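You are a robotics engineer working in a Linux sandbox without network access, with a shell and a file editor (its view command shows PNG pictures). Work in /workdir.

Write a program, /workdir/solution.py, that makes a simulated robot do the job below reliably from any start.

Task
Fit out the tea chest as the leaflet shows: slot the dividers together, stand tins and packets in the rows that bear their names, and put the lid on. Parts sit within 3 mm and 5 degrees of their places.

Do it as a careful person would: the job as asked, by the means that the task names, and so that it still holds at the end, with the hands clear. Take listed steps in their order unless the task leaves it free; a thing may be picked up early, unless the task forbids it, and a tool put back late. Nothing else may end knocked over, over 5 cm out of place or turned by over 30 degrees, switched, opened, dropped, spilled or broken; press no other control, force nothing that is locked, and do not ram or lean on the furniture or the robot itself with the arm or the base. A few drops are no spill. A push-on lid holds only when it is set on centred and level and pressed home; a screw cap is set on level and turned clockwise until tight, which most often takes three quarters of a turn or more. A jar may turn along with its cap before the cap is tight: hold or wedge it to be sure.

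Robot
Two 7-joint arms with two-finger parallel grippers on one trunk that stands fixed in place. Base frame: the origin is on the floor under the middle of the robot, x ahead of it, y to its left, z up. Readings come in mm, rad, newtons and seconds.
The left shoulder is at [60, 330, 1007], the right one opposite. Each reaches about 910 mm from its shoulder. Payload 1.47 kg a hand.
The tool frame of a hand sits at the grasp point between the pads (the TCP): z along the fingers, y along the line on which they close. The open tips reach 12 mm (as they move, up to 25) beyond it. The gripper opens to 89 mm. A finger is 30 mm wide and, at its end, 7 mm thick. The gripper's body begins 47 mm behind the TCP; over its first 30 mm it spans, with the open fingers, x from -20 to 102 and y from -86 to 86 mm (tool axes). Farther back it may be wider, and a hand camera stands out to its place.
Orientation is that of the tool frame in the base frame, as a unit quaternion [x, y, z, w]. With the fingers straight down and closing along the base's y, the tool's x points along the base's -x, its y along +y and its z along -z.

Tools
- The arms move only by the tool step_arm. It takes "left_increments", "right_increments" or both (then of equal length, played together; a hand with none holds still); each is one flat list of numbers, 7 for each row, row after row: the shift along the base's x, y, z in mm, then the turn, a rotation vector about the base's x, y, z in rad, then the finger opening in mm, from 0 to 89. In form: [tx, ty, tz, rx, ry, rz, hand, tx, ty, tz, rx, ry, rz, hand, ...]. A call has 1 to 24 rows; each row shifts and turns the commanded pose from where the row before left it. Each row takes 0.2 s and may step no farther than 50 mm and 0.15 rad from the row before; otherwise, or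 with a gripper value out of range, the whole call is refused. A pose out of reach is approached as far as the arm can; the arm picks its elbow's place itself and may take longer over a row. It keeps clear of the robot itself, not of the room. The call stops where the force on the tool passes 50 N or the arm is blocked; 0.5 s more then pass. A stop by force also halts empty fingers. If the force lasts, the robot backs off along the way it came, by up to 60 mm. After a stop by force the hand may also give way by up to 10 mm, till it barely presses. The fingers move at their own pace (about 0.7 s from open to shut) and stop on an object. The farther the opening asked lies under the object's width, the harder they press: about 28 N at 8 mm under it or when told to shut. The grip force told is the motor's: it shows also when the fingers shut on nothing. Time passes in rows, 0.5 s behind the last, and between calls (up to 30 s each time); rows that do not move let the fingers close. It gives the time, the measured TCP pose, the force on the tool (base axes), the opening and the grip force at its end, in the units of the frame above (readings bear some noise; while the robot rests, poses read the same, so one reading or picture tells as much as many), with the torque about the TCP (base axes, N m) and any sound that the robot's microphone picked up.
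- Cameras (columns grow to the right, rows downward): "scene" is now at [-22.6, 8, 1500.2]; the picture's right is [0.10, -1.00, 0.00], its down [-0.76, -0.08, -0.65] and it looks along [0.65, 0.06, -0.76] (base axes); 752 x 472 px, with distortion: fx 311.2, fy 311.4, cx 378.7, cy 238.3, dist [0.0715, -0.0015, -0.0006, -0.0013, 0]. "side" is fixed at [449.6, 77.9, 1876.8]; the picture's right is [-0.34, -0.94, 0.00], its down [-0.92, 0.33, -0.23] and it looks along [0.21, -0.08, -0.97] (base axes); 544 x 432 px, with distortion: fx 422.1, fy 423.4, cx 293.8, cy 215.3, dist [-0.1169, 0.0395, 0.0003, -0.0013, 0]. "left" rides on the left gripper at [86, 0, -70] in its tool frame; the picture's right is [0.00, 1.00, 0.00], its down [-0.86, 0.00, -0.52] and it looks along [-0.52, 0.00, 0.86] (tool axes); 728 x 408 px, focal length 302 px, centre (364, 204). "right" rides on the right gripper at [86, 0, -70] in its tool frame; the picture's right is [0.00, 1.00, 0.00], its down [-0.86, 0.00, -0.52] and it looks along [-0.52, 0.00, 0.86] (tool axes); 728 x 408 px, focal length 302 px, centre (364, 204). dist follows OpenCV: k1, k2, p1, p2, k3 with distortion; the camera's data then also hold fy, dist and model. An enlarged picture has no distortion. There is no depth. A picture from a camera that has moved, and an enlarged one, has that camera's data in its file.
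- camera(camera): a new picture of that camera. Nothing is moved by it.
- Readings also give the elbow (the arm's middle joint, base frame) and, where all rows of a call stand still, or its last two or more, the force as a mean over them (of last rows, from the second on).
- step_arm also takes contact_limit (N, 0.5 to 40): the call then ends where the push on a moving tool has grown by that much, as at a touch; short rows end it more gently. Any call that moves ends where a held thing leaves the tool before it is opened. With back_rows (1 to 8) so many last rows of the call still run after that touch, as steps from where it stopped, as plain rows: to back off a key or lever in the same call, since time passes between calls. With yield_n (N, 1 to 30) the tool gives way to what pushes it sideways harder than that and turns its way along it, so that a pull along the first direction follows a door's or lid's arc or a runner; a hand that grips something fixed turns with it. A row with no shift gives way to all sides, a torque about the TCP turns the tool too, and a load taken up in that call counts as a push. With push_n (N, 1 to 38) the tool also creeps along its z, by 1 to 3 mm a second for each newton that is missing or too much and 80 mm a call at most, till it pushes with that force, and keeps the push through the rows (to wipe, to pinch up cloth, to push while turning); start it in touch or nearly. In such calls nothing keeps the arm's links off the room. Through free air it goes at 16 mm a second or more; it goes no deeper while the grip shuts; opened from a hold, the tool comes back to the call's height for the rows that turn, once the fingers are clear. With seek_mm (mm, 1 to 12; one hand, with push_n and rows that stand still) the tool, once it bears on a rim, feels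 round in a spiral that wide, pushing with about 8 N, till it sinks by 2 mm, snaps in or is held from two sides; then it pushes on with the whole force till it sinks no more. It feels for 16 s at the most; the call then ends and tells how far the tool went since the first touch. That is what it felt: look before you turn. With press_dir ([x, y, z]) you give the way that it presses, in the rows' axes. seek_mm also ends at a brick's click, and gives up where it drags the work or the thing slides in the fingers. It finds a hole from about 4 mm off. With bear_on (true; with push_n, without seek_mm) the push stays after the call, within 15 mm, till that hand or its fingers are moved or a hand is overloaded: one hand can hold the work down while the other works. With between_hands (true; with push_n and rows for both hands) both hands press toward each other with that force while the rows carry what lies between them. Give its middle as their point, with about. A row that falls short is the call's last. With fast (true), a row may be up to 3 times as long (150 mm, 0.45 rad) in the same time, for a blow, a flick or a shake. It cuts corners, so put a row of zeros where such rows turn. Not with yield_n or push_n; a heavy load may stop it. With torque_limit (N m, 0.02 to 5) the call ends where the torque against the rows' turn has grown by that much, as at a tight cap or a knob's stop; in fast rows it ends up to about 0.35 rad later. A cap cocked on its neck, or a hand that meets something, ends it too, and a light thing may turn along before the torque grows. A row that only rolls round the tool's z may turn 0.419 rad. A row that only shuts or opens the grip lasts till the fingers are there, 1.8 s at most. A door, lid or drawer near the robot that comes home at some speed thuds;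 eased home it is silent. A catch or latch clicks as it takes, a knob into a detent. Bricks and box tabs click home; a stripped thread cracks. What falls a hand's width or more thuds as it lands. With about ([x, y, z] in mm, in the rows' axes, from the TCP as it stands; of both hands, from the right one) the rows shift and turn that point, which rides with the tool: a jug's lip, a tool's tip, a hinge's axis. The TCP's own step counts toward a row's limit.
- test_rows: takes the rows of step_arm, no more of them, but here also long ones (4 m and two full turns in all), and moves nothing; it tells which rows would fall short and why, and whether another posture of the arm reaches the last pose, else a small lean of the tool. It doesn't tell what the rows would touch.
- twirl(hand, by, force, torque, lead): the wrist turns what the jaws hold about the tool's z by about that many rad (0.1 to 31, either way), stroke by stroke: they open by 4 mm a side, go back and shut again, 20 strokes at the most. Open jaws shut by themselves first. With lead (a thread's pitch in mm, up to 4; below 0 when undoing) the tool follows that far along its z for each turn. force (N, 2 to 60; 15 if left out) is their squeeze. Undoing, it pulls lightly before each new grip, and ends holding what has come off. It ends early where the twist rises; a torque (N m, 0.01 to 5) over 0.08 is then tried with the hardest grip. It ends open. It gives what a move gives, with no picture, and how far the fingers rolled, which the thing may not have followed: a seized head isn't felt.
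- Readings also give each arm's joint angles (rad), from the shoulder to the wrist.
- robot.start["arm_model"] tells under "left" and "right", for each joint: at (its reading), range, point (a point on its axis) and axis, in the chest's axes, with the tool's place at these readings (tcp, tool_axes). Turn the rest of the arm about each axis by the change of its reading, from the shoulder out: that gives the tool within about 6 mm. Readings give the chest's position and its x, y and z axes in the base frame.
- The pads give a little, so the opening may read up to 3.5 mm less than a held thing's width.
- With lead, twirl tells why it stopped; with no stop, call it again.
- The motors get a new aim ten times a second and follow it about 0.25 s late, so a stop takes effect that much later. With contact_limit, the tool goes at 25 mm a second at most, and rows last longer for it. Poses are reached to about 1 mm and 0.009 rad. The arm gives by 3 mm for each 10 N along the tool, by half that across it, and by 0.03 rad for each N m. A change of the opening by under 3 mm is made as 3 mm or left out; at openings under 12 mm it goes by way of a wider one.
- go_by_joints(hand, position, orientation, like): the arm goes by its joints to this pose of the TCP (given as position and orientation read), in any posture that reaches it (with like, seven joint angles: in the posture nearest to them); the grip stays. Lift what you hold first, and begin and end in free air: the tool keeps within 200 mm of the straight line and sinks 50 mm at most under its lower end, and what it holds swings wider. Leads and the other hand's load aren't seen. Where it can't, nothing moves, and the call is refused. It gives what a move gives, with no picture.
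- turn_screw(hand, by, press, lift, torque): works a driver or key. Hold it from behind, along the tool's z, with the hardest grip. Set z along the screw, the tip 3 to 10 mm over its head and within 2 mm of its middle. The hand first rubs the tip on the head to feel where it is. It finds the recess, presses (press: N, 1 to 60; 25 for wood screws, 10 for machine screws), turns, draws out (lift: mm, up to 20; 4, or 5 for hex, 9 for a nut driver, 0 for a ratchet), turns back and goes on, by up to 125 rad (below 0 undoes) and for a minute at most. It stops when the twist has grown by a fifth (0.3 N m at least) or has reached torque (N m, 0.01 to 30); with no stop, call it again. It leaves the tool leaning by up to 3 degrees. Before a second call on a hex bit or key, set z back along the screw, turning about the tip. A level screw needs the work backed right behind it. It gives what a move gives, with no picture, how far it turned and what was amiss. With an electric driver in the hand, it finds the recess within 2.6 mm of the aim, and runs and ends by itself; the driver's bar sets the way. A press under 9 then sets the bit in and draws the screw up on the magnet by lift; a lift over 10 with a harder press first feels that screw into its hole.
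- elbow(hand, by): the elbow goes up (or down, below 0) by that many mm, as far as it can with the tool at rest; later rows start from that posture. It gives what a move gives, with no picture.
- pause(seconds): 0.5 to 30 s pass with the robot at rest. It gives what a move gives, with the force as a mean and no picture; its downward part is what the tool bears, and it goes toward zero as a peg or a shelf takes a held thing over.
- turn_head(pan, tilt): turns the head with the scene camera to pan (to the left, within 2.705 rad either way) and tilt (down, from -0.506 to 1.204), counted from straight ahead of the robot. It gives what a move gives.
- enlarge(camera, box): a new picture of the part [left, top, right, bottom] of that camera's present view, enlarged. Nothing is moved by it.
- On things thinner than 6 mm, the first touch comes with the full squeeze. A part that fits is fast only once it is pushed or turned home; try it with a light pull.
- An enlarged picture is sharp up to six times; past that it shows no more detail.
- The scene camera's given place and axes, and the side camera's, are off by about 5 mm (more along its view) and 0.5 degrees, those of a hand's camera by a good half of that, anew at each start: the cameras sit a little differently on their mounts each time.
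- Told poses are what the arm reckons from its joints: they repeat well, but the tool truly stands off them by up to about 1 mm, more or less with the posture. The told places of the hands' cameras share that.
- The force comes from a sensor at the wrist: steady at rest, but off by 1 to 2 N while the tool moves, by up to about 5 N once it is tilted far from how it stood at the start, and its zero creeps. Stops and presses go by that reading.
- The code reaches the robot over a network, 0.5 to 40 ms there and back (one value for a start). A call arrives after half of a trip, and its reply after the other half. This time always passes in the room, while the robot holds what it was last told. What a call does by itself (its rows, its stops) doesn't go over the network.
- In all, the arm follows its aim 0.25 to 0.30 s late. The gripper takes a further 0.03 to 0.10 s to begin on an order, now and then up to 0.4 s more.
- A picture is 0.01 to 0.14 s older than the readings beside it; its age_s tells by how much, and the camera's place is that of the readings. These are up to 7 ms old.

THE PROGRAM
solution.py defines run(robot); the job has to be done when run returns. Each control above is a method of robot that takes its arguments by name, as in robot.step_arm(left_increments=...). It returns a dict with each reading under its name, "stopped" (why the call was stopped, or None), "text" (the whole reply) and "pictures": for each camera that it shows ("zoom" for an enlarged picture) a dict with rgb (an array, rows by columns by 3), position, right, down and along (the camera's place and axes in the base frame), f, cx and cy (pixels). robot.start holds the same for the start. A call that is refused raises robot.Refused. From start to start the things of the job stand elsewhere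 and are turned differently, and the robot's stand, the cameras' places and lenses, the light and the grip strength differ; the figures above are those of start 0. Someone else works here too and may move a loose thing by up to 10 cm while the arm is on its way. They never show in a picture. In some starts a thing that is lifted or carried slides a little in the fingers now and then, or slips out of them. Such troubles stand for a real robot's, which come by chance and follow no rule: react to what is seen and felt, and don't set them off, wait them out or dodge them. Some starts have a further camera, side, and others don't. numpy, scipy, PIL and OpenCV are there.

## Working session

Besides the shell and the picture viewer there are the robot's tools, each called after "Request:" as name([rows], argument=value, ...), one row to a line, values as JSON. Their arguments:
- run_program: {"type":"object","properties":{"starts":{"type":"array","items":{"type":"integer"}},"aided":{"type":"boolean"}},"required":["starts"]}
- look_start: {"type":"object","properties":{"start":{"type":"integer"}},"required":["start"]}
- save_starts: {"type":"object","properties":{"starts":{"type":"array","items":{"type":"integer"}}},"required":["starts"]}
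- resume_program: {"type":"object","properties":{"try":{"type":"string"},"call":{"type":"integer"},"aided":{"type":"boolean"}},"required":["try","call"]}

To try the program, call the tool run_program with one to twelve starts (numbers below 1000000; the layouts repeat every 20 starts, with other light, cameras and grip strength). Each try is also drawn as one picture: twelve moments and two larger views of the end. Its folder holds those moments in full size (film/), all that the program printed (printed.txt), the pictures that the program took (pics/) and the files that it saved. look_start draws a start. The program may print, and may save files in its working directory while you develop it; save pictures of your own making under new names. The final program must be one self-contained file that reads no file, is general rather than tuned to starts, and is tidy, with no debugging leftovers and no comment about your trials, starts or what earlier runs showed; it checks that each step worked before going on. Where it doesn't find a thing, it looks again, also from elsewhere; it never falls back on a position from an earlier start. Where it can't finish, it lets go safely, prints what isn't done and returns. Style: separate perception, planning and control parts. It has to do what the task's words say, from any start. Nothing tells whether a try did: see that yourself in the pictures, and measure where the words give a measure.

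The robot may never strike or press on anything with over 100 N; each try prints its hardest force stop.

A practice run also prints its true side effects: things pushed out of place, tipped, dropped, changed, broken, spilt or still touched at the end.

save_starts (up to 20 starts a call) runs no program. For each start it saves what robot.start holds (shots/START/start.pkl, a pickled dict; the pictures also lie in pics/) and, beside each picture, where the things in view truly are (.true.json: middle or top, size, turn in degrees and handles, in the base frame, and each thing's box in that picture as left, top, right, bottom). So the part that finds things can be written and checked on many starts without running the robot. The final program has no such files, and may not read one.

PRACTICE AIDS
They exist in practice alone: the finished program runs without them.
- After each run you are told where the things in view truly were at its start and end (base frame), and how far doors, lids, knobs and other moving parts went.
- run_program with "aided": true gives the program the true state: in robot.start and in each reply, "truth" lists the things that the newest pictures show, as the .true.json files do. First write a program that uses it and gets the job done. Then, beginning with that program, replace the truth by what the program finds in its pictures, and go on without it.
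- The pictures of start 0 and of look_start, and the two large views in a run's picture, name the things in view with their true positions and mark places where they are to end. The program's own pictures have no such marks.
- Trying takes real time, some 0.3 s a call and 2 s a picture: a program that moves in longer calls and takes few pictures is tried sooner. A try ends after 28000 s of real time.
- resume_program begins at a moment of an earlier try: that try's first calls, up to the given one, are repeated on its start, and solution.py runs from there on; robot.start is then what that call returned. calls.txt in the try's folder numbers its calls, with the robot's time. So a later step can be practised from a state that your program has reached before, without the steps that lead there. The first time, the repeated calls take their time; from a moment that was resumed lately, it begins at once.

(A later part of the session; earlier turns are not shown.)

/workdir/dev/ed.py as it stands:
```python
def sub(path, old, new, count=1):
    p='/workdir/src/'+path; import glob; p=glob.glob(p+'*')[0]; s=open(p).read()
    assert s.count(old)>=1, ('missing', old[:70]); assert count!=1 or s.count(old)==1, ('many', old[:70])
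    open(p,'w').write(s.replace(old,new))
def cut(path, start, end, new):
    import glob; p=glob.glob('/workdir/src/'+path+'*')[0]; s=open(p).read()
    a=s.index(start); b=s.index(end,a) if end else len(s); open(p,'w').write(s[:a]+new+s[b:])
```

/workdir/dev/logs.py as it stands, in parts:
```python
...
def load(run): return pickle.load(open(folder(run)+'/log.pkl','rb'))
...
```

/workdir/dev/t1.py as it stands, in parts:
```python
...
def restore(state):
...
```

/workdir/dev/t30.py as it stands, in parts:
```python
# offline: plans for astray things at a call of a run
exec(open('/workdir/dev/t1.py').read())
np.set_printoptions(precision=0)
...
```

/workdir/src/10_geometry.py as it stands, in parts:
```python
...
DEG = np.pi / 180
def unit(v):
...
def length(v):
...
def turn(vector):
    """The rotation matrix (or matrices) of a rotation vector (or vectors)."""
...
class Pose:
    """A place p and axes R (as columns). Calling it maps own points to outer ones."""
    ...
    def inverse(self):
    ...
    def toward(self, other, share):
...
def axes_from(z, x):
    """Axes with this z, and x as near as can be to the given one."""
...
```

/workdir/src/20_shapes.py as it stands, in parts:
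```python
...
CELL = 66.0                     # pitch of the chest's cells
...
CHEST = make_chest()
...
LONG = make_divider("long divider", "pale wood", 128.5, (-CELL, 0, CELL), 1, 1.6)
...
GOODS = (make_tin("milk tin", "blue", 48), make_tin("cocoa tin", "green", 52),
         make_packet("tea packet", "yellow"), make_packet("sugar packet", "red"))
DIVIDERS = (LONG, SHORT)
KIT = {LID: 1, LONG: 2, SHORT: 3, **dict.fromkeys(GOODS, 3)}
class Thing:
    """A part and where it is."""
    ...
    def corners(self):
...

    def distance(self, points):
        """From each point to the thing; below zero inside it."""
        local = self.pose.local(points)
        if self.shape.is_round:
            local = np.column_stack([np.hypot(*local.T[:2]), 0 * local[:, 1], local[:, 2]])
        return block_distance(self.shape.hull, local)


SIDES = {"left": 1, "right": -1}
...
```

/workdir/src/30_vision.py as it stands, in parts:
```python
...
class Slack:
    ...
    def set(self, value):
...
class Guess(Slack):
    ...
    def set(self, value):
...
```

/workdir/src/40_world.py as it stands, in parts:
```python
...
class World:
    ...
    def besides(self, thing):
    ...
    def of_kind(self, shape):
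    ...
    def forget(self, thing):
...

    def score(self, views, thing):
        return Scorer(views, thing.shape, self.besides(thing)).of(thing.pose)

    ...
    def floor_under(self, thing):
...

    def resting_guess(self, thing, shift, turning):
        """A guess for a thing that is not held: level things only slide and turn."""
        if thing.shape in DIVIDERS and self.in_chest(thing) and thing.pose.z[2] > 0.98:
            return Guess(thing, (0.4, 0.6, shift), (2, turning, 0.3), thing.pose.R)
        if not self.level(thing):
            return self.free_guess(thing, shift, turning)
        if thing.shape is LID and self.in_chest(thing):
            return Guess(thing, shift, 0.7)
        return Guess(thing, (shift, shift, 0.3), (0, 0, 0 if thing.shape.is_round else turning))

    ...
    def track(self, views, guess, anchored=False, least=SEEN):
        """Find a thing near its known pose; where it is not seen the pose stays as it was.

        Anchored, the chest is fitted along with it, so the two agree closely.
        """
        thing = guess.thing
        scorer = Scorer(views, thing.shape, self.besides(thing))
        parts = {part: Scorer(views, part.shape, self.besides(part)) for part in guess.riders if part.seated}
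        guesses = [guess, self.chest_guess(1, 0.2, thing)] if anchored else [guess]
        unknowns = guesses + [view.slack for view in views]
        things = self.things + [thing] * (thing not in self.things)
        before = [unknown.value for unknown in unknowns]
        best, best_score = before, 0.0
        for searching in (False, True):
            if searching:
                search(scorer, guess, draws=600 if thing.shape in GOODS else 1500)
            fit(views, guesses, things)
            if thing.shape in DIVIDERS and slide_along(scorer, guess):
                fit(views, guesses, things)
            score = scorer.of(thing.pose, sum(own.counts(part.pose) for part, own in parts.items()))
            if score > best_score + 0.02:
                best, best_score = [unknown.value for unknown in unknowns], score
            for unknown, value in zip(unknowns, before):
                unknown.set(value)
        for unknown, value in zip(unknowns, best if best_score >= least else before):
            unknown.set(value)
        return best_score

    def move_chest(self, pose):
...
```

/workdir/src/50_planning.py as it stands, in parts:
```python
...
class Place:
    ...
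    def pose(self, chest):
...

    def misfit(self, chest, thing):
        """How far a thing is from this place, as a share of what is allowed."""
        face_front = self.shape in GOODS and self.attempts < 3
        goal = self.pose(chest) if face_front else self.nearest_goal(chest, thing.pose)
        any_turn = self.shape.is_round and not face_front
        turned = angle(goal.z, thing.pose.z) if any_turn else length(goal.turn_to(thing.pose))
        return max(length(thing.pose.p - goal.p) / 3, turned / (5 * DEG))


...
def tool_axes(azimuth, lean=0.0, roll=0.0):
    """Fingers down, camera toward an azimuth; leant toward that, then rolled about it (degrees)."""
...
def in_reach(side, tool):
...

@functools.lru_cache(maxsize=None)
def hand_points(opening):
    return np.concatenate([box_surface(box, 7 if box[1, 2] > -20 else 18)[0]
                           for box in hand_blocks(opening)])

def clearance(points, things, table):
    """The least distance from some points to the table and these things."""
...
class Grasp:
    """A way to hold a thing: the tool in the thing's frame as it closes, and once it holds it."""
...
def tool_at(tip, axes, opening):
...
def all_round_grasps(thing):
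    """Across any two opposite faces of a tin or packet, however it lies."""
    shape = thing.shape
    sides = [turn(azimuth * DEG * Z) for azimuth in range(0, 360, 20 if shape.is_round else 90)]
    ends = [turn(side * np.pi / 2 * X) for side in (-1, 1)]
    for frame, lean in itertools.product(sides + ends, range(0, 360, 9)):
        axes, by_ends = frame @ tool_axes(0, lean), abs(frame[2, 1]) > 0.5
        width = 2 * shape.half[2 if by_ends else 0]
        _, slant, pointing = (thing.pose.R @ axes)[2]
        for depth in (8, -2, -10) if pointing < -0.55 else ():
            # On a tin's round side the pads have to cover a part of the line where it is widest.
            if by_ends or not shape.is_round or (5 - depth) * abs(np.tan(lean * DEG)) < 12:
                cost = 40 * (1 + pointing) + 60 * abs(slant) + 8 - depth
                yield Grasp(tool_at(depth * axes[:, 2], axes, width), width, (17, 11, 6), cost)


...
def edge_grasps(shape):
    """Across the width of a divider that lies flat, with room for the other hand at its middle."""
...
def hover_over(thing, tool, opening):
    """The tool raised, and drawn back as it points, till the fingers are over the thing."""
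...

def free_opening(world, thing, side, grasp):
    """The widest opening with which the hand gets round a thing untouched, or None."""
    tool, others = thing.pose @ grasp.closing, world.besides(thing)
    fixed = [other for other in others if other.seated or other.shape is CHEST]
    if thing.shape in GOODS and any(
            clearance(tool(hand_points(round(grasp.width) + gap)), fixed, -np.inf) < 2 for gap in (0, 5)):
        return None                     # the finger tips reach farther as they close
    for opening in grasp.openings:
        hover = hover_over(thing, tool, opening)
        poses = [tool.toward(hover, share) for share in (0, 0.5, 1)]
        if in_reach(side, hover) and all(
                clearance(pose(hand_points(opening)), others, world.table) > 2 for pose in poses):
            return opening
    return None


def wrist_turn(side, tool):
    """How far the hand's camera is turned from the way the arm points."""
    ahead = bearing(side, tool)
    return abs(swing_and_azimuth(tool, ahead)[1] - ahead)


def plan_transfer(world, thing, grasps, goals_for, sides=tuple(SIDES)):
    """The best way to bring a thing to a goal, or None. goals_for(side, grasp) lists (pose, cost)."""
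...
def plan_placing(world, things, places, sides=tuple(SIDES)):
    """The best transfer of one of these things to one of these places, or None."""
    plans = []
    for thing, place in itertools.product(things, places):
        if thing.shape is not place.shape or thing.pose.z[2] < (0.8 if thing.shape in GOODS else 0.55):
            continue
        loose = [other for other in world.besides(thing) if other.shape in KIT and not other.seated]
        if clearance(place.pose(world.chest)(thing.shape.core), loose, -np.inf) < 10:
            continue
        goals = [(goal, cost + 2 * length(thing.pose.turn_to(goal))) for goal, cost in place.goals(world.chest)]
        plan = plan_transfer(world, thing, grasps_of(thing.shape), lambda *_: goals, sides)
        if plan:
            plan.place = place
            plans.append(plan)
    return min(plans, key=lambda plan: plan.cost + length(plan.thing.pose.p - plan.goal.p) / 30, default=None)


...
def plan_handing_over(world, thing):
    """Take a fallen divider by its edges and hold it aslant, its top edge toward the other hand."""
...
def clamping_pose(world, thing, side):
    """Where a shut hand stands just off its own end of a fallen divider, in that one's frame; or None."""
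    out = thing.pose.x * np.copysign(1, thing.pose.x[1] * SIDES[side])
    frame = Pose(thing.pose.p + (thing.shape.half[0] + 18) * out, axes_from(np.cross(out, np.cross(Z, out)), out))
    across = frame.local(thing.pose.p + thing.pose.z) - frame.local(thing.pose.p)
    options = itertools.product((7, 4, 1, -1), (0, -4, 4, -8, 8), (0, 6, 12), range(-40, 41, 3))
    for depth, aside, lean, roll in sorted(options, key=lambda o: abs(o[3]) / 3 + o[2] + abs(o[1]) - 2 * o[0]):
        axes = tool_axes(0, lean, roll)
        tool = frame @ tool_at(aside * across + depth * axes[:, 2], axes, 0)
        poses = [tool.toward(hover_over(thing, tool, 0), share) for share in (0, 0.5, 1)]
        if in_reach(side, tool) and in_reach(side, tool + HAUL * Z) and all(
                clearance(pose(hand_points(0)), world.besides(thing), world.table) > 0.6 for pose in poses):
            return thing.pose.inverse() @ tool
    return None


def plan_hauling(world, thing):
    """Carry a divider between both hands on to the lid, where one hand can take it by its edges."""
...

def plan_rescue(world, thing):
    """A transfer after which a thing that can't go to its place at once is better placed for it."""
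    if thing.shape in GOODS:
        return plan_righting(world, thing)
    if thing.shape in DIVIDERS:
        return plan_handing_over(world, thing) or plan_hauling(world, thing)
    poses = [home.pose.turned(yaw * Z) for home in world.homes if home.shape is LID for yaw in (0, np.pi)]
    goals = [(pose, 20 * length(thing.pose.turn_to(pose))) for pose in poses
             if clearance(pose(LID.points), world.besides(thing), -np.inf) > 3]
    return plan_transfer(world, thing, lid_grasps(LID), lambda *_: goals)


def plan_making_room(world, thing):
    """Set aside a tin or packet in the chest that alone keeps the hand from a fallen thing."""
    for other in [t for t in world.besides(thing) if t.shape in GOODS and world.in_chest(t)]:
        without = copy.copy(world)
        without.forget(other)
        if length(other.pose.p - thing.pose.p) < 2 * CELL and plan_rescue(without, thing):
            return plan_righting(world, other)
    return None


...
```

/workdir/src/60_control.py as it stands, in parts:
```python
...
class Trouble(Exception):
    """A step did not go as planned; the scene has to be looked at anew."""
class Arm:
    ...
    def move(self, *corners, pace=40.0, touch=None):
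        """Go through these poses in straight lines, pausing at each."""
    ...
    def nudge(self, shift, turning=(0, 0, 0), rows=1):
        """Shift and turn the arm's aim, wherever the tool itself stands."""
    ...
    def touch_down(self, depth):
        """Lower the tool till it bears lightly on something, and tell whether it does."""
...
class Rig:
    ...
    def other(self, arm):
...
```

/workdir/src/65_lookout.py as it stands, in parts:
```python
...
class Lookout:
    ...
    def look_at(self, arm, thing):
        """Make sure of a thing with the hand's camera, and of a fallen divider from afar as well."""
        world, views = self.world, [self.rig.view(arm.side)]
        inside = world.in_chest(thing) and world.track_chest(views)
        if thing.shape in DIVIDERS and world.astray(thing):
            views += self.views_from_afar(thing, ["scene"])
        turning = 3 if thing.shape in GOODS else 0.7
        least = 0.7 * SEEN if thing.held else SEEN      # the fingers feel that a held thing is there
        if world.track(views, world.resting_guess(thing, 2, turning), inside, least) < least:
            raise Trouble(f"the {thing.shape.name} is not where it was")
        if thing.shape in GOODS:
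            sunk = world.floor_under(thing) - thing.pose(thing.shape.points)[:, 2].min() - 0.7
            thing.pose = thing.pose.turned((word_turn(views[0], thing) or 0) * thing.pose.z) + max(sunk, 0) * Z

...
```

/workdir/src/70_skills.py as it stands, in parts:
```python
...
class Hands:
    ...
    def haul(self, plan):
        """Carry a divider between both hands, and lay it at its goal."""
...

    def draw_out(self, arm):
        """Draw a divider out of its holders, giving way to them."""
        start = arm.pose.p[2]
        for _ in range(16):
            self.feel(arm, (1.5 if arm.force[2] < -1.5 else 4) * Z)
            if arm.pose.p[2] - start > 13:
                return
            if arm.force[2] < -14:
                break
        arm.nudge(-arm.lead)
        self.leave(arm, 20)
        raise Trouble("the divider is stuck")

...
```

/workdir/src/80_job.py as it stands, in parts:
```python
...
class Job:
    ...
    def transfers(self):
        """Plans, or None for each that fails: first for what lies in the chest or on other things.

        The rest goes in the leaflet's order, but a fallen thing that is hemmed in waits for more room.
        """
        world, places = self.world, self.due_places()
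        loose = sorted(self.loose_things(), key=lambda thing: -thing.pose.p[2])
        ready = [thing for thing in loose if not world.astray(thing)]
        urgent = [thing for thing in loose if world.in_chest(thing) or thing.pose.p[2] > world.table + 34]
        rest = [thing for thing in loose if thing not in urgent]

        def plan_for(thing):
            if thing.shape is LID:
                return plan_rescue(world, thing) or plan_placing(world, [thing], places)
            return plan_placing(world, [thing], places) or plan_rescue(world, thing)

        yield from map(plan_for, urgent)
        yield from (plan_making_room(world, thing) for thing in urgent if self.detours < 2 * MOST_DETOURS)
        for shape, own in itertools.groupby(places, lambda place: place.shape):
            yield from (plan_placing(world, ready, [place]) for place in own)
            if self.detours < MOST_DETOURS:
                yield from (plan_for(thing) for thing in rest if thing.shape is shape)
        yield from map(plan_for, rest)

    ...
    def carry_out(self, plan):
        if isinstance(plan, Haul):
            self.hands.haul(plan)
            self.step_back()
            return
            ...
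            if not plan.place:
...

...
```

```bash
cd /workdir && cat > /tmp/t.py <<'EOF'
exec(open('/workdir/dev/t1.py').read())
log=load('032_start161'); st=None
for l in log[:95]:
    if not isinstance(l[2],str): st=l[2].get('state',st)
W,m=restore(st)
print(W.table, W.chest.pose.p)
for t in W.things:
    if t.shape in DIVIDERS: print(t.shape.name,t.pose.p,t.pose.x,t.pose.z,t.held)
t=[t for t in W.of_kind(LONG) if t.pose.z[2]<.5][0]
print('corners z',t.corners[:,2]-W.table)
res=[]
for g in edge_grasps(LONG):
    tool=t.pose@g.closing
    for side in SIDES:
        if in_reach(side,tool):
            res.append((clearance(tool(hand_points(44)),W.besides(t),W.table),g.cost,side,tool.p,tool.z))
res.sort(key=lambda r:-r[0])
for r in res[:8]: print(r)
EOF
python3 /tmp/t.py; ./nt 032_start161 60 112 | cut -c1-170 | head -50
```

```text
728.2765732583391 [669.25  39.64 728.43]
short divider [593.78 344.67 742.28] [-0.  1. -0.] [0. 0. 1.] False
short divider [557.61 344.52 742.28] [-0.  1. -0.] [0. 0. 1.] False
short divider [630.   344.82 742.28] [ 0. -1. -0.] [ 0. -0.  1.] False
long divider [698.2   40.   739.13] [ 0.21 -0.98  0.  ] [-0.98 -0.21  0.03] False
corners z [ 7.34  8.1  13.34 14.1   7.6   8.36 13.6  14.36]
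(np.float64(1.2979719680923978), 18.7, 'right', array([719.47, -56.26, 763.8 ]), array([-0.06,  0.13, -0.99]))
(np.float64(1.2979719680923978), 18.7, 'right', array([719.47, -56.26, 763.8 ]), array([-0.06,  0.13, -0.99]))
(np.float64(1.257817412166407), 34.7, 'right', array([720.31, -59.99, 765.13]), array([-0.08,  0.26, -0.96]))
(np.float64(1.257817412166407), 34.7, 'right', array([720.31, -59.99, 765.13]), array([-0.08,  0.26, -0.96]))
(np.float64(1.2320312124587733), 34.7, 'right', array([715.08, -35.54, 765.1 ]), array([-0.08,  0.26, -0.96]))
(np.float64(1.2320312124587733), 34.7, 'right', array([715.08, -35.54, 765.1 ]), array([-0.08,  0.26, -0.96]))
(np.float64(1.1916280766919627), 50.7, 'right', array([721.16, -63.86, 765.91]), array([-0.11,  0.39, -0.91]))
(np.float64(1.1658418769843308), 50.7, 'right', array([715.93, -39.42, 765.89]), array([-0.11,  0.39, -0.91]))
[61] track long d n9 0.69 [859.3 39.9 742.4] yaw 90.1 up [-0. 0.] d [-7. -0.1 0.1] [-0. -0. -0.1] | [-0.3 0.1 -0.4] yaw -90.0 tilt 0
[61] track long d n9 0.34 [518.4 -702.2 742.2] yaw 90.2 up [-0. 0.] d [3.6 13. -0.1] [-0. -0. 0.7] | no truth near
[61] track long d n9 0.27 [470.8 -400.6 742.3] yaw -90.0 up [0. -0.] d [3.9 -0.5 0. ] [0. 0. 0.2] | no truth near
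[61] track long d n9 0.22 [647.1 -633.3 742.3] yaw 0.2 up [0. -0.] d [-3.1 -2.2 0. ] [0. 0. 0.1] | no truth near
[61] track long d n9 0.41 [389.8 -577.7 742.3] yaw -179.3 up [0. -0.] d [-0.8 -0.4 0. ] [0. 0. 0.2] | no truth near
[61] track long d n9 0.22 [559. -266.6 743.1] yaw 90.2 up [-0. -0.] d [0.3 -0.6 0.9] [0. -0. -0.] | no truth near
[61] track long d n9 0.10 [706.9 -213.4 742.3] yaw -90.0 up [-0. -0.] d [-1.6 1. 0.1] [0. -0. -0.2] | no truth near
[61] track long d n9 0.72 [698.3 40. 739. ] yaw -77.9 up [-77.8 -12.1] Z 0.03 d [-1. -1.3 0.2] [-1.6 -0. 0.1] | [-0.3 0. -0. ] yaw -78.0 tilt 90
[61] track long d n9 0.65 [698.3 40.1 738.9] yaw -77.9 up [77.8 12.1] Z -0.03 d [-1.1 1.4 -0. ] [-1.9 0. -0. ] | [-0.3 -0.1 0.1] yaw -78.0 tilt 90
[61] track long d n9 0.57 [684.5 104.5 738.9] yaw -77.9 up [-77.8 -12.1] Z 0.03 d [1.3 -1.4 -0.2] [-1.7 0.1 0.1] | no truth near
[61] track long d n9 0.64 [698.3 40.1 738.9] yaw -77.9 up [77.8 12.1] Z -0.03 d [14.6 1.4 -0.1] [-1.9 -0.2 -0. ] | [-0.3 -0.1 0.1] yaw -78.0 tilt 90
[61] track long d n9 0.51 [712.2 -24.5 738.9] yaw 102.0 up [77.8 12. ] Z -0.03 d [-1.4 -0.3 0.2] [1.8 0.4 1. ] | no truth near
[61] track long d n9 0.72 [698.3 40. 739. ] yaw -77.9 up [-77.8 -12.1] Z 0.03 d [0. 0. 0.] [-0. -0. 0.] | [-0.3 0. -0. ] yaw -78.0 tilt 90
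[61] track long d n9 0.64 [698.3 40.1 738.9] yaw -77.9 up [77.8 12.1] Z -0.03 d [-0.1 0.1 0.1] [-0.3 -0. 0. ] | [-0.3 -0.1 0.1] yaw -78.0 tilt 90
[61] track long d n9 0.57 [684.5 104.5 738.9] yaw -77.9 up [-77.8 -12.1] Z 0.03 d [-0. -0. 0.] [-0. -0. 0.] | no truth near
[61] track long d n9 0.54 [684.6 104.5 738.8] yaw -77.9 up [77.8 12.1] Z -0.03 d [0. 0.1 0.1] [-0.2 -0. 0. ] | no truth near
[61] FOUND long divider [698.3 40. 739. ] yaw -77.9 up [-77.8 -12.1] Z 0.03 | [-0.3 0. -0. ] yaw -78.0 tilt 90
[61] SURVEYED missing [] cpu 118
[61] PLAN long divider [859.3 39.9 742.3] yaw 90.1 up [0. 0.] left cost 35 w 6.0 op 18 toolz [51.2 -25.8 -81.9] -> place [636.3 39.6 750.3] yaw 90.1 up [0. -0.] cpu 145
[62] l t161 n18 [402.2 -367.5 -203.2] -> [832.3 51.8 797.6] F [0. -0.2 0. ] op 16.8 
[63] track long d n1 0.59 [859.4 39. 742.5] yaw 90.2 up [0. -0.] d [0.1 -0.9 0.2] [0. 0. 0.] | [-0.4 1. -0.5] yaw -90.0 tilt 0
[63] approach True
[64] l t163 n1 [-0.1 -0.3 -0.8] -> [832.2 51.7 796.1] F [0.2 -0.1 -0.1] op 16.8 
[65] l t164 n7 [12.3 -6.3 -26.9] -> [844.4 44.6 770.2] F [0.2 -0.4 0. ] op 16.8 
[66] l t165 n1 [0.1 0.8 -1. ] -> [844.5 46.2 768.8] F [0. 0. -0.3] op 16.8 
[67] l t166 n1 [0. 0. 0.] -> [844.1 46.1 770.3] F [-2. 0.3 2.7] op 9.4 
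[68] l t167 n3 [-0.6 0. 4. ] -> [843.6 46.1 770.6] F [2.3 -1.1 -0.9] op 9.0 [859.3 39. 744.9] yaw 90.1 up [-31.9 -0. ] | [-2.3 1. -2.9] yaw -90.0 tilt 14
[69] l t168 n3 [0.8 -0.3 4. ] -> [843.4 46.2 771.3] F [0.9 -1. -6.4] op 8.6 [858.9 39.1 745.5] yaw 90.2 up [-31.5 -0.1] | [-1.9 0.9 -2.5] yaw -90.0 tilt 15
[70] l t169 n1 [0.2 -0.2 1.5] -> [843.4 46.1 772. ] F [-3.5 0.7 -8.1] op 8.6 [858.8 39.1 746.2] yaw 90.2 up [-31.4 -0.2] | [-1.8 0.9 -2.2] yaw -90.0 tilt 14
[71] l t170 n1 [-1.2 0.1 1.5] -> [843.8 44.6 782. ] F [-3. -1.1 -2.3] op 8.6 [859.5 37.5 756.4] yaw 89.5 up [-32.2 -0.1] | [-1.5 1.5 -3.4] yaw -91.0 tilt 17
[72] l t171 n1 [-1. -0.3 1.5] -> [843.2 44.4 783.4] F [-2.9 -0.5 -1.7] op 8.2 [859. 37.2 757.8] yaw 89.4 up [-32.3 0. ] | [-2. 1.8 -3.8] yaw -91.0 tilt 18
[73] r t174 n15 [209.2 169.5 -81.6] -> [639.3 -250.6 917.6] F [0.1 -0.1 0.4] op 88.9 
[74] l t176 n3 [1. -1. 56.6] -> [843.9 44.6 837.8] F [0.6 -0.2 -0.2] op 5.9 [859.7 37.4 812.2] yaw 89.6 up [-32.4 0. ] | [1.3 0.6 -3.2] yaw -89.0 tilt 30
[75] DROPPED long divider row 3 of 11 [748.7 45. 838.6]
[75] TROUBLE dropped on purpose
[76] l t182 n4 [-32.2 13.3 69.7] -> [716.2 58.6 908.4] F [0.3 -0.3 0.5] op 19.9 
[78] r t185 n1 [0. 0. 0.] -> [639.1 -251.1 917.7] F [-0.2 -0.3 0.8] op 88.9 
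[79] SURVEY
[82] track chest n3 0.77 [669.2 39.6 728.4] yaw 0.1 up [0. -0.] d [-0. 0. 0.2] [-0. -0. -0.] 
[82] track lid n3 0.86 [769. 351.7 728.1] yaw -179.9 up [-0. 0.] d [-0. -0. -0.2] [-0. -0. 0.] 
[82] track short n3 0.75 [593.8 344.7 742.2] yaw 90.1 up [-0. -0.] d [0. -0. -0.] [0. -0. -0.] | [0.2 0.3 -0.2] yaw -90.0 tilt 0
[82] track short n3 0.69 [557.7 344.5 742.2] yaw 90.1 up [-0. 0.] d [0. 0. -0.] [-0. -0. 0.] | [0.3 0.5 -0.2] yaw -90.0 tilt 0
[82] track short n3 0.71 [630. 344.8 742.2] yaw -89.8 up [-0. -0.] d [0. -0. -0.1] [0. -0. -0.] | [-36. 0.2 -0.2] yaw -90.0 tilt 0
[82] track milk t n3 0.86 [599.9 -160.7 752.3] yaw -0.0 up [-0. 0.] d [0.1 -0.1 0. ] [-0. -0. -0.] | [-0.9 0.7 -0.3] yaw -90.0 tilt 0
[82] track milk t n3 0.85 [770.3 -160.4 752.2] yaw 0.0 up [0. 0.] d [0.1 -0.1 -0.1] [-0. 0. -0.] | [-1.3 0.4 -0.2] yaw -90.0 tilt 0
[82] track milk t n3 0.80 [685.3 -312.8 752.3] yaw 0.0 up [-0. 0.] d [-0. -0.1 -0. ] [-0. -0. -0.] | [-1.3 0.8 -0.3] yaw -90.0 tilt 0
[82] track cocoa n3 0.86 [600.1 -236.8 754.3] yaw -0.0 up [-0. 0.] d [0. -0.1 0. ] [-0. -0. 0.] | [-1.1 0.8 -0.3] yaw -90.0 tilt 0
[82] track cocoa n3 0.80 [685.5 -389. 754.3] yaw -0.0 up [-0. 0.] d [0. -0.1 -0. ] [-0. -0. 0.] | [-1.5 1. -0.3] yaw -90.0 tilt 0
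[82] track cocoa n3 0.84 [770.4 -236.7 754.2] yaw -0.0 up [0. 0.] d [-0. -0.1 -0. ] [-0. 0. 0.] | [-1.4 0.7 -0.2] yaw -90.0 tilt 0
[82] track tea pa n3 0.86 [599.7 -312.6 753.3] yaw 0.2 up [-0. 0.] d [0.1 -0.2 0. ] [-0. -0. -0.] | [-0.7 0.6 -0.3] yaw -90.0 tilt 0
```

```bash
cd /workdir && cat src/10_geometry.py && sed -n 1,200p src/60_control.py
```

```text
# ======================================================================================
# Geometry
# ======================================================================================

X, Y, Z = np.eye(3)
DEG = np.pi / 180


def unit(v):
    v = np.asarray(v, float)
    return v / np.maximum(np.linalg.norm(v, axis=-1, keepdims=True), 1e-12)


def length(v):
    return float(np.linalg.norm(v))


def turn(vector):
    """The rotation matrix (or matrices) of a rotation vector (or vectors)."""
    return Rotation.from_rotvec(vector).as_matrix()


def turn_of(matrix):
    return Rotation.from_matrix(matrix).as_rotvec()


def angle(a, b):
    return float(np.arccos(np.clip(unit(a) @ unit(b), -1, 1)))


def heading(v):
    return float(np.arctan2(v[1], v[0]))


class Pose:
    """A place p and axes R (as columns). Calling it maps own points to outer ones."""

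    def __init__(self, p=(0, 0, 0), R=None):
        self.p = np.array(p, float)
        self.R = np.eye(3) if R is None else np.array(R, float)

    def __call__(self, points):
        return np.asarray(points, float) @ self.R.T + self.p

    def __matmul__(self, other):
        return Pose(self(other.p), self.R @ other.R)

    def __add__(self, shift):
        return Pose(self.p + shift, self.R)

    def inverse(self):
        return Pose(-self.p @ self.R, self.R.T)

    def local(self, points):
        return (np.asarray(points, float) - self.p) @ self.R

    def turned(self, vector, about=None):
        """Turned by a rotation vector in outer axes, about a point (else its own place)."""
        about = self.p if about is None else about
        R = turn(vector)
        return Pose(about + R @ (self.p - about), R @ self.R)

    def turn_to(self, other):
        return turn_of(other.R @ self.R.T)

    def toward(self, other, share):
        return self.turned(share * self.turn_to(other)) + share * (other.p - self.p)

    x = property(lambda self: self.R[:, 0])
    y = property(lambda self: self.R[:, 1])
    z = property(lambda self: self.R[:, 2])


def level_pose(p, yaw=0.0):
    return Pose(p, turn(yaw * Z))


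def axes_from(z, x):
    """Axes with this z, and x as near as can be to the given one."""
    z = unit(z)
    y = unit(np.cross(z, x))
    return np.column_stack([np.cross(y, z), y, z])


# ======================================================================================
# Control: the arms and the cameras
# ======================================================================================

class Trouble(Exception):
    """A step did not go as planned; the scene has to be looked at anew."""


class Arm:
    """One arm, with the thing that it holds."""

    def __init__(self, rig, side):
        self.rig, self.side = rig, side
        self.aim = min(self.opening, 88.0)
        self.load = self.in_hand = None # the thing that it holds, and its pose in the tool's frame
        self.width = self.origin = None # how wide that is between the fingers, and where it lay
        self.zero = np.zeros(3)         # the force reading with nothing touched
        self.lead = np.zeros(3)         # how far nudges have put the aim ahead of the tool
        self.home = Pose((430, 420 * SIDES[side], 1000), tool_axes(0, 10))

    def reading(self, name):
        return self.rig.readings[f"{self.side}_{name}"]

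    @property
    def pose(self):
        return Pose(self.reading("position"), Rotation.from_quat(self.reading("orientation")).as_matrix())

    @property
    def opening(self):
        return float(self.reading("opening"))

    @property
    def force(self):
        return np.array(self.reading("wrist_force")) - self.zero

    @property
    def wound_up(self):
        """Whether the shoulder has turned over, from where only a move by joints is sure to lead on."""
        return abs(self.reading("joint angles")[0]) > 1.6

    @property
    def solids(self):
        return arm_solids(self.side, self.pose, self.opening, np.array(self.reading("elbow")))

    def tare(self):
        self.zero = np.array(self.reading("wrist_force"))

    def take(self, thing, in_hand):
        self.load, self.in_hand = thing, in_hand
        thing.pose, thing.held = self.pose @ in_hand, True

    def forget_load(self):
        if self.load:
            self.load.held, self.load = False, None

    def tool_for(self, pose):
        """The tool's pose that puts the held thing at this pose."""
        return pose @ self.in_hand.inverse()

    def send(self, steps, touch=None):
        """Play steps (shift, turn). With touch (N), stop at a touch and return whether one came."""
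        limit = {} if touch is None else {"contact_limit": touch}
        for first in range(0, len(steps), 24):
            rows = [float(v) for step in steps[first:first + 24] for v in (*step, self.aim)]
            reply = self.rig.call("step_arm", **{f"{self.side}_increments": rows}, **limit)
            stopped = reply["stopped"]
            if self.load:
                self.load.pose = self.pose @ self.in_hand
                if self.opening < self.width - 4 or "left the tool" in (stopped or ""):
                    name = self.load.shape.name
                    self.forget_load()
                    raise Trouble(f"the {name} slipped out of the fingers")
            if "out of reach" in reply["text"]:
                raise Trouble(f"the {self.side} arm fell short")
            if stopped and touch is None:
                raise Trouble(f"the {self.side} arm stopped: {stopped}")
            if stopped:
                return True
        return False

    def move(self, *corners, pace=40.0, touch=None):
        """Go through these poses in straight lines, pausing at each."""
        here, steps = self.pose, []
        azimuth = bearing(self.side, here) + SIDES[self.side] * self.reading("joint angles")[6]
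        for corner in corners:
            if steps and length(corner.p - here.p) < 0.5 and length(here.turn_to(corner)) < 0.005:
                continue
            steps += [np.zeros(6)] * bool(steps)
            for pose in between(self.side, here, corner, pace, azimuth):
                steps.append(np.r_[pose.p - here.p, here.turn_to(pose)])
                here = pose
            azimuth = None
        steps[0][:3] -= self.lead
        self.lead = np.zeros(3)
        touched = self.send(steps, touch)
        if not touched and length(self.pose.p - here.p) > 12:
            raise Trouble(f"the {self.side} arm fell short")
        return touched

    def settle(self, target, tries=3):
        """Correct the last bit, which the joints' friction holds back."""
        for _ in range(tries):
            if length(self.pose.p - target.p) < 0.7 and length(self.pose.turn_to(target)) < 0.007:
                break
            self.move(target, pace=10)

    def nudge(self, shift, turning=(0, 0, 0), rows=1):
        """Shift and turn the arm's aim, wherever the tool itself stands."""
        aim = self.pose.p + self.lead + shift
        self.send([np.r_[shift, turning] / rows] * rows)
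        self.lead = aim - self.pose.p

    def touch_down(self, depth):
        """Lower the tool till it bears lightly on something, and tell whether it does."""
        self.tare()
        lowest = self.pose + -depth * Z
        for _ in range(4):
            self.move(lowest, pace=2.5, touch=5)
            for _ in range(3):
                self.nudge(-2 * Z)
                if self.force[2] > 2:
                    return True
        return False

    def grip(self, opening):
        self.aim = float(np.clip(opening, 0, 88))
        self.send([np.zeros(6)])

    def let_go(self, opening):
        self.forget_load()
        self.grip(opening)

    def swing(self, pose):
        """Go through free air by the joints, into a posture with the elbow up."""
        try:
            self.rig.call("go_by_joints", hand=self.side, position=pose.p.tolist(),
                          orientation=Rotation.from_matrix(pose.R).as_quat().tolist(),
                          like=[0.0, -0.4, 0.0, 2.3, 0.0, 0.9, 0.0])
        except Trouble:
            pass
        self.lead = np.zeros(3)
        if length(self.pose.p - pose.p) > 20 or length(self.pose.turn_to(pose)) > 0.1:
            self.move(pose)


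class Rig:
    """The robot: its latest readings, its arms and its cameras."""

    def __init__(self, robot):
        self.robot, self.readings = robot, dict(robot.start)
        self.arms = {side: Arm(self, side) for side in SIDES}
        self.mounts = {"scene": Mount((5, 5, 10), 0.6), **{side: Mount((3, 3, 6), 0.35) for side in SIDES}}
        self.head = None

    def call(self, name, **arguments):
        try:
            reply = getattr(self.robot, name)(**arguments)
        except self.robot.Refused as refusal:
            raise Trouble(f"{name} was refused: {refusal}") from None
        self.readings.update(reply)
        return reply

    def other(self, arm):
        return next(other for other in self.arms.values() if other is not arm)

    def move_both(self, paths):
        """Take the tools, together, through a list of poses for each arm."""
        rows = {f"{arm.side}_increments": [float(v) for a, b in zip([arm.pose, *path], path)
                                           for v in (*(b.p - a.p), *a.turn_to(b), arm.aim)]
                for arm, path in paths.items()}
        reply = self.call("step_arm", **rows)
        if reply["stopped"] or "out of reach" in reply["text"]:
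            raise Trouble("the two arms did not get there")

    def as_view(self, camera, picture):
        return View(picture, self.mounts[camera], [s for arm in self.arms.values() for s in arm.solids])

    def turn_head(self, pan, tilt):
        self.call("turn_head", pan=pan, tilt=tilt)
        self.head = self.as_view("scene", self.call("camera", camera="scene")["pictures"]["scene"])

    def view(self, side):
        return self.as_view(side, self.call("camera", camera=side)["pictures"][side])

    def enlarge(self, camera, low, high, size):
        """A view that takes in these pixels of a camera's picture, as large as is sharp."""
        half = size * np.clip(((high - low) / size).max(), 1 / 6, 1) / 2
        middle = np.clip((low + high) / 2, half, size - half)
        box = [int(round(v)) for v in (*(middle - half), *(middle + half))]
        return self.as_view(camera, self.call("enlarge", camera=camera, box=box)["pictures"]["zoom"])

    def zoom(self, camera, points):
        """A view that takes in these points."""
        if camera == "scene":
            pixels, size = self.head.project(points), self.head.size
        else:
            seen, size = (self.arms[camera].pose @ EYE).local(points), np.array([728, 408])
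            pixels = size / 2 + 302 * seen[:, :2] / np.maximum(seen[:, 2:], 1)
        return self.enlarge(camera, pixels.min(0) - 6, pixels.max(0) + 6, size)
```

```bash
cd /workdir && cat > /tmp/e2.py <<'EOF'
exec(open('/workdir/dev/ed.py').read())
cut('50','def free_opening','def wrist_turn','''def ground(world, thing):
    """How low the fingers may go at a thing, which may have fallen off the board."""
    return min(world.table, thing.lowest)


def free_opening(world, thing, side, grasp):
    """The widest opening with which the hand gets round a thing untouched, or None."""
    tool, others = thing.pose @ grasp.closing, world.besides(thing)
    fixed = [other for other in others if thing.shape in GOODS and (other.seated or other.shape is CHEST)]
    if any(clearance(tool(hand_points(round(grasp.width) + gap)), fixed, -np.inf) < 2 for gap in (0, 5)):
        return None                     # the finger tips reach farther as they close
    for opening in grasp.openings:
        hover = hover_over(thing, tool, opening)
        poses = [tool.toward(hover, share) for share in (0, 0.5, 1)]
        if in_reach(side, hover) and all(
                clearance(pose(hand_points(opening)), others, ground(world, thing)) > 2 for pose in poses):
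            return opening
    return None


''')
sub('50','clearance(pose(hand_points(0)), world.besides(thing), world.table) > 0.6','clearance(pose(hand_points(0)), world.besides(thing), ground(world, thing)) > 0.6')
cut('50','        _, slant, pointing = (thing','\n\n@functools.lru_cache(maxsize=None)\ndef edge_grasps','''        rising, slant, pointing = (thing.pose.R @ axes)[2]
        for depth, uphill in ((8, 0), (-2, 0), (-10, 0), (-10, 10), (-13, 10)) if pointing < -0.55 else ():
            # On a tin's round side the pads have to cover a part of the line where it is widest.
            if by_ends or not shape.is_round or (not uphill and (5 - depth) * abs(np.tan(lean * DEG)) < 12):
                tip = axes @ (np.copysign(uphill, rising), 0, depth)
                cost = 40 * (1 + pointing) + 60 * abs(slant) + 8 - depth + uphill / 2
                yield Grasp(tool_at(tip, axes, width), width, (17, 11, 6), cost)
''')
sub('50','''    def misfit(self, chest, thing):''','''    def is_open_to(self, world, thing):
        """Whether the place is meant for such a thing, and no other loose one lies in it."""
        loose = [other for other in world.besides(thing) if other.shape in KIT and not other.seated]
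        return thing.shape is self.shape and clearance(self.pose(world.chest)(self.shape.core), loose, -np.inf) > 10

    def misfit(self, chest, thing):''')
sub('50','''        if thing.shape is not place.shape or thing.pose.z[2] < (0.8 if thing.shape in GOODS else 0.55):
            continue
        loose = [other for other in world.besides(thing) if other.shape in KIT and not other.seated]
        if clearance(place.pose(world.chest)(thing.shape.core), loose, -np.inf) < 10:
            continue
''','''        if thing.pose.z[2] < (0.8 if thing.shape in GOODS else 0.55) or not place.is_open_to(world, thing):
            continue
''')
sub('80','''        rest = [thing for thing in loose if thing not in urgent]
''','''        waiting = [thing for thing in ready if not any(place.is_open_to(world, thing) for place in places)]
        rest = [thing for thing in loose if thing not in urgent + waiting]
''')
sub('20','''    def distance(self, points):
        """From each point''','''    @property
    def lowest(self):
        return self.pose(self.shape.points)[:, 2].min()

    def distance(self, points):
        """From each point''')
sub('65','thing.pose(thing.shape.points)[:, 2].min() - 0.7','thing.lowest - 0.7')
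sub('40','''    def resting_guess(self''','''    def lay_flat(self, divider):
        """Set a divider that nearly lies flat on the table or in the chest exactly so."""
        pose, z = divider.pose, self.floor_under(divider) + divider.shape.half[1]
        flat = Pose((*pose.p[:2], z), axes_from(np.copysign(1, pose.y[2]) * Z, pose.x) @ turn(np.pi / 2 * X))
        if np.linalg.norm(flat(divider.shape.corners) - divider.corners, axis=1).max() < 1.6:
            divider.pose = flat

    def resting_guess(self''')
sub('40','''            unknown.set(value)
        return best_score
''','''            unknown.set(value)
        if thing.shape in DIVIDERS and not thing.held:
            self.lay_flat(thing)
        return best_score
''')
EOF
python3 /tmp/e2.py && ./mk && cat > /tmp/t.py <<'EOF'
exec(open('/workdir/dev/t1.py').read())
log=load('032_start161'); st=None
for l in log[:95]:
    if not isinstance(l[2],str): st=l[2].get('state',st)
W,m=restore(st)
t=[t for t in W.of_kind(LONG) if t.pose.z[2]<.5][0]
print(t.pose.R); W.lay_flat(t); print(t.pose.p,t.pose.R)
t0=time.time();p=plan_rescue(W,t); print(p and (type(p),p.side,p.cost,p.tool.p),time.time()-t0)
# second one
x=turn(-87.5*DEG*Z)@X; z=unit([-np.sin(83*DEG)*.999,-np.sin(83*DEG)*.044,.11]); t2=Thing(LONG,Pose((742,39.5,741.7),axes_from(z,x))); W.things.append(t2)
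print(t2.corners[:,2]-W.table)
for a in (t,t2):
    t0=time.time();p=plan_rescue(W,a); print(p and (type(p),p.side,p.cost,p.tool.p),time.time()-t0)
EOF
python3 /tmp/t.py; python3 dev/t30.py 032_start162:490
```

```text
2471 solution.py
[[ 0.21  0.03 -0.98]
 [-0.98  0.01 -0.21]
 [ 0.    1.    0.03]]
[698.2   40.   739.43] [[ 0.21  0.   -0.98]
 [-0.98  0.   -0.21]
 [ 0.    1.    0.  ]]
(<class '__main__.Transfer'>, 'left', 9.122251106655217, array([680.42, 123.12, 762.17])) 18.094273567199707
[ 8.9  11.99 14.87 17.95  8.89 11.98 14.86 17.94]
(<class '__main__.Transfer'>, 'left', 9.122251106655217, array([680.42, 123.12, 762.17])) 0.9085462093353271
None 9.792529582977295
milk tin [741.  10. 759.] [100.  -1.  -4.]  Transfer right c205 w48.0 op65 z[ -2.  59. -81.] tip 38 goal [ 599. -161.  751.] [-87. -50.   0.] 1s
```

```bash
cd /workdir && (python3 dev/t28.py 1 40 > /tmp/a1.txt & python3 dev/t28.py 2 40 > /tmp/a2.txt; wait); grep -hE "NONE|ROOM" /tmp/a1.txt /tmp/a2.txt; cat /tmp/a1.txt /tmp/a2.txt | wc -l; cat /tmp/a1.txt /tmp/a2.txt | awk '{print $NF}' | sort -n | tail -3
```

```text
11 suga [603. -61.] k 2 lying ROOM right c7 w44.0 op55 tip 43 8s
80
2s
2s
8s
```

```bash
cd /workdir && ./rs 032_start161 94 "job.step_back()" && tail -c 300 solution.py | head -5; sed -n 92,97p runs/032_start161/calls.txt | cut -c1-150
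```

```text
2471 solution.py
notes.txt', 'w')
    try: _run(_rec)
    except BaseException: print(_tb.format_exc()[-1500:])
    finally:
        _pk.dump(_rec.log, open('log.pkl', 'wb')); print('calls', len(_rec.log), 'pics', sum(l[0] in ('camera', 'enlarge') for l in _rec.log), 'cpu', round(_tm.process_time()), 'sim', _rec.t)
92 204.5 s go_by_joints
93 205.5 s enlarge
94 205.6 s enlarge
95 235.6 s enlarge
96 235.6 s enlarge
97 235.6 s enlarge
```

Request:
resume_program(try="032_start161", call=94, aided=true)

```text
start 161: the program ran to its end; ended at 805 s after 231 calls; force stops 0; side effects: none; picture: runs/033_start161/film.png
truly, at the start (base frame, mm): milk tin middle [769.0, -160.0, 752.0], turned -90.0 degrees; milk tin middle [684.0, -312.0, 752.0], turned -90.0 degrees; milk tin middle [599.0, -160.0, 752.0], turned -90.0 degrees; cocoa tin middle [769.0, -236.0, 754.0], turned -90.0 degrees; cocoa tin middle [684.0, -388.0, 754.0], turned -90.0 degrees; cocoa tin middle [599.0, -236.0, 754.0], turned -90.0 degrees; tea packet middle [769.0, -312.0, 753.0], turned -90.0 degrees; tea packet middle [684.0, -160.0, 753.0], turned -90.0 degrees; tea packet middle [599.0, -312.0, 753.0], turned -90.0 degrees; sugar packet middle [769.0, -388.0, 753.0], turned -90.0 degrees; sugar packet middle [684.0, -236.0, 753.0], turned -90.0 degrees; sugar packet middle [599.0, -388.0, 753.0], turned -90.0 degrees; long divider middle [819.0, 40.0, 742.0], turned -90.0 degrees; long divider middle [859.0, 40.0, 742.0], turned -90.0 degrees; short divider middle [558.0, 345.0, 742.0], turned -90.0 degrees; short divider middle [594.0, 345.0, 742.0], turned -90.0 degrees
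truly, at the end (base frame, mm): milk tin middle [769.0, -160.0, 752.0], turned -90.0 degrees; milk tin middle [684.0, -312.0, 752.0], turned -90.0 degrees; milk tin middle [599.0, -160.0, 752.0], turned -90.0 degrees; cocoa tin middle [769.0, -236.0, 754.0], turned -90.0 degrees; cocoa tin middle [684.0, -388.0, 754.0], turned -90.0 degrees; cocoa tin middle [599.0, -236.0, 754.0], turned -90.0 degrees; tea packet middle [769.0, -312.0, 753.0], turned -90.0 degrees; tea packet middle [684.0, -160.0, 753.0], turned -90.0 degrees; tea packet middle [599.0, -312.0, 753.0], turned -90.0 degrees; sugar packet middle [769.0, -388.0, 753.0], turned -90.0 degrees; sugar packet middle [684.0, -236.0, 753.0], turned -90.0 degrees; sugar packet middle [599.0, -388.0, 753.0], turned -90.0 degrees; long divider middle [636.0, 40.0, 750.0], turned 90.0 degrees; long divider middle [747.0, 40.0, 739.0], turned -88.0 degrees; short divider middle [558.0, 345.0, 742.0], turned -90.0 degrees; short divider middle [594.0, 345.0, 742.0], turned -90.0 degrees
Looking again: no long divider is at hand.
Looking again: no long divider is at hand.
Looking again: no long divider is at hand.
Looking again: no long divider is at hand.
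Looking again: no long divider is at hand.
Looking again: no long divider is at hand.
Looking again: no long divider is at hand.
Looking again: no long divider is at hand.
Looking again: no long divider is at hand.
Looking again: no long divider is at hand.
Looking again: no long divider is at hand.
Not in place: long divider, short divider, short divider, short divider, milk tin, milk tin, milk tin, cocoa tin, cocoa tin, cocoa tin, tea packet, tea packet, tea packet, sugar packet, sugar packet, sugar packet, lid.
calls 232 pics 112 cpu 998 sim 803.9
```

```bash
cd /workdir && cat > /tmp/e3.py <<'EOF'
exec(open('/workdir/dev/ed.py').read())
sub('50','''def plan_rescue(world, thing):''','''def plan_dragging(world, thing):
    """Slide a flat divider under the tips of a shut hand, to where there is room at both its edges."""
    if abs(thing.pose.y[2]) < 0.97:
        return None
    without = world.without(thing)
    poses = [thing.pose + shift * unit(thing.pose.z * (1, 1, 0)) for shift in (-21, 21)]
    goals = [(pose, 0) for pose in poses if clearance(pose(thing.shape.core) + 3 * Z, without.things, world.table) > 0
             and plan_handing_over(without, Thing(thing.shape, pose))]
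    presses = []
    for azimuth, lean, roll in itertools.product(range(-90, 91, 30), (0, 8, 16, 24), range(-24, 25, 8)):
        axes = tool_axes(azimuth, lean, roll)
        contact = -axes[:, :2] @ ((15, 7) * np.sign(axes[2, :2].round(3)))
        tool = tool_at(thing.pose.p + thing.shape.half[1] * Z - contact, axes, 0)
        presses.append(Grasp(thing.pose.inverse() @ tool, 0, (0,), 2 * lean + abs(roll)))
    return plan_transfer(world, thing, presses, lambda *_: goals)


def plan_rescue(world, thing):''')
sub('50','return plan_handing_over(world, thing) or plan_hauling(world, thing)','return plan_handing_over(world, thing) or plan_hauling(world, thing) or plan_dragging(world, thing)')
sub('50','''        without = copy.copy(world)
        without.forget(other)
        if length(other.pose.p - thing.pose.p) < 2 * CELL and plan_rescue(without, thing):''','''        if length(other.pose.p - thing.pose.p) < 2 * CELL and plan_rescue(world.without(other), thing):''')
sub('40','''    def score(self, views, thing):''','''    def without(self, thing):
        world = copy.copy(self)
        world.forget(thing)
        return world

    def score(self, views, thing):''')
sub('70','''    def draw_out(self, arm):''','''    def drag(self, plan):
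        """Press the finger tips on a flat divider, and slide it to its goal."""
        arm, thing = self.rig.arms[plan.side], plan.thing
        arm.move(plan.tool + 4 * Z, pace=8)
        if not arm.touch_down(10):
            raise Trouble(f"the fingers missed the {thing.shape.name}")
        arm.nudge(-2 * Z)
        arm.nudge(plan.goal.p - thing.pose.p, rows=8)
        arm.move(arm.pose + 10 * Z, pace=5)

    def draw_out(self, arm):''')
sub('80','''        if isinstance(plan, Haul):
            self.hands.haul(plan)
''','''        if not plan.grasp.width:
            (self.hands.haul if isinstance(plan, Haul) else self.hands.drag)(plan)
''')
EOF
python3 /tmp/e3.py && ./mk && ./ev 033_start161 | tail -8; grep -n "SURVEYED" runs/033_start161/notes.txt | head -5; wc -l runs/033_start161/calls.txt
```

```text
2501 solution.py
[186] FOUND long divider [746 39 739] yaw 91 up [-88 -1] Z -0.00 | [0 0 -0] yaw -88 tilt 90
[186] TROUBLE no long divider is at hand
[201] FOUND long divider [746 40 739] yaw 91 up [-88 -1] Z -0.00 | [0 0 -0] yaw -88 tilt 90
[201] TROUBLE no long divider is at hand
[216] FOUND long divider [746 40 739] yaw -88 up [-88 -1] Z 0.00 | [0 0 -0] yaw -88 tilt 90
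[216] TROUBLE no long divider is at hand
[231] FOUND long divider [746 39 739] yaw 91 up [-88 -1] Z -0.00 | [0 0 -0] yaw -88 tilt 90
[231] TROUBLE no long divider is at hand
37:[17] SURVEYED missing [] cpu 81
81:[32] SURVEYED missing [] cpu 215
182:[111] SURVEYED missing [] cpu 316
219:[126] SURVEYED missing [] cpu 401
256:[141] SURVEYED missing [] cpu 488
325 runs/033_start161/calls.txt
```

```bash
cd /workdir && for c in 110 111 112; do python3 dev/t30.py 033_start161:$c; done; sed -n 200,208p runs/033_start161/calls.txt; ./nt 033_start161 96 112 | grep -v track | cut -c1-140 | head -30
```

```text
200 410.4 s camera
201 412.2 s go_by_joints
202 412.2 s camera
203 414.9 s go_by_joints
204 415.8 s enlarge
205 415.8 s enlarge
206 445.8 s enlarge
207 445.9 s enlarge
208 445.9 s enlarge
[96] SURVEY
[111] FOUND long divider [746.9 40. 739.2] yaw 91.9 up [-88.1 -1.9] Z -0.00 | [0.1 0. -0.2] yaw -88.0 tilt 90
[111] SURVEYED missing [] cpu 316
[111] TROUBLE no long divider is at hand
[111] SURVEY
```

```bash
cd /workdir && ./rs 033_start161 111 "job.step_back()"
```

```text
2501 solution.py
```

Request:
resume_program(try="033_start161", call=205, aided=true)

```text
start 161: the program ran to its end; ended at 859 s after 152 calls; force stops 0; side effects: none; picture: runs/034_start161/film.png
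truly, at the start (base frame, mm): milk tin middle [769.0, -160.0, 752.0], turned -90.0 degrees; milk tin middle [684.0, -312.0, 752.0], turned -90.0 degrees; milk tin middle [599.0, -160.0, 752.0], turned -90.0 degrees; cocoa tin middle [769.0, -236.0, 754.0], turned -90.0 degrees; cocoa tin middle [684.0, -388.0, 754.0], turned -90.0 degrees; cocoa tin middle [599.0, -236.0, 754.0], turned -90.0 degrees; tea packet middle [769.0, -312.0, 753.0], turned -90.0 degrees; tea packet middle [684.0, -160.0, 753.0], turned -90.0 degrees; tea packet middle [599.0, -312.0, 753.0], turned -90.0 degrees; sugar packet middle [769.0, -388.0, 753.0], turned -90.0 degrees; sugar packet middle [684.0, -236.0, 753.0], turned -90.0 degrees; sugar packet middle [599.0, -388.0, 753.0], turned -90.0 degrees; long divider middle [819.0, 40.0, 742.0], turned -90.0 degrees; long divider middle [859.0, 40.0, 742.0], turned -90.0 degrees; short divider middle [558.0, 345.0, 742.0], turned -90.0 degrees; short divider middle [594.0, 345.0, 742.0], turned -90.0 degrees
truly, at the end (base frame, mm): milk tin middle [769.0, -160.0, 752.0], turned -90.0 degrees; milk tin middle [684.0, -312.0, 752.0], turned -90.0 degrees; milk tin middle [599.0, -160.0, 752.0], turned -90.0 degrees; cocoa tin middle [769.0, -236.0, 754.0], turned -90.0 degrees; cocoa tin middle [684.0, -388.0, 754.0], turned -90.0 degrees; cocoa tin middle [599.0, -236.0, 754.0], turned -90.0 degrees; tea packet middle [769.0, -312.0, 753.0], turned -90.0 degrees; tea packet middle [684.0, -160.0, 753.0], turned -90.0 degrees; tea packet middle [599.0, -312.0, 753.0], turned -90.0 degrees; sugar packet middle [769.0, -388.0, 753.0], turned -90.0 degrees; sugar packet middle [684.0, -236.0, 753.0], turned -90.0 degrees; sugar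 packet middle [599.0, -388.0, 753.0], turned -90.0 degrees; long divider middle [636.0, 40.0, 750.0], turned 90.0 degrees; long divider middle [747.0, 40.0, 739.0], turned -88.0 degrees; short divider middle [558.0, 345.0, 742.0], turned -90.0 degrees; short divider middle [594.0, 345.0, 742.0], turned -90.0 degrees
Looking again: no long divider is at hand.
Looking again: no long divider is at hand.
Looking again: no long divider is at hand.
Looking again: no long divider is at hand.
Looking again: no long divider is at hand.
Looking again: no long divider is at hand.
Looking again: no long divider is at hand.
Looking again: no long divider is at hand.
Looking again: no long divider is at hand.
Looking again: no long divider is at hand.
Not in place: long divider, short divider, short divider, short divider, milk tin, milk tin, milk tin, cocoa tin, cocoa tin, cocoa tin, tea packet, tea packet, tea packet, sugar packet, sugar packet, sugar packet, lid.
calls 153 pics 91 cpu 773 sim 858.0
```

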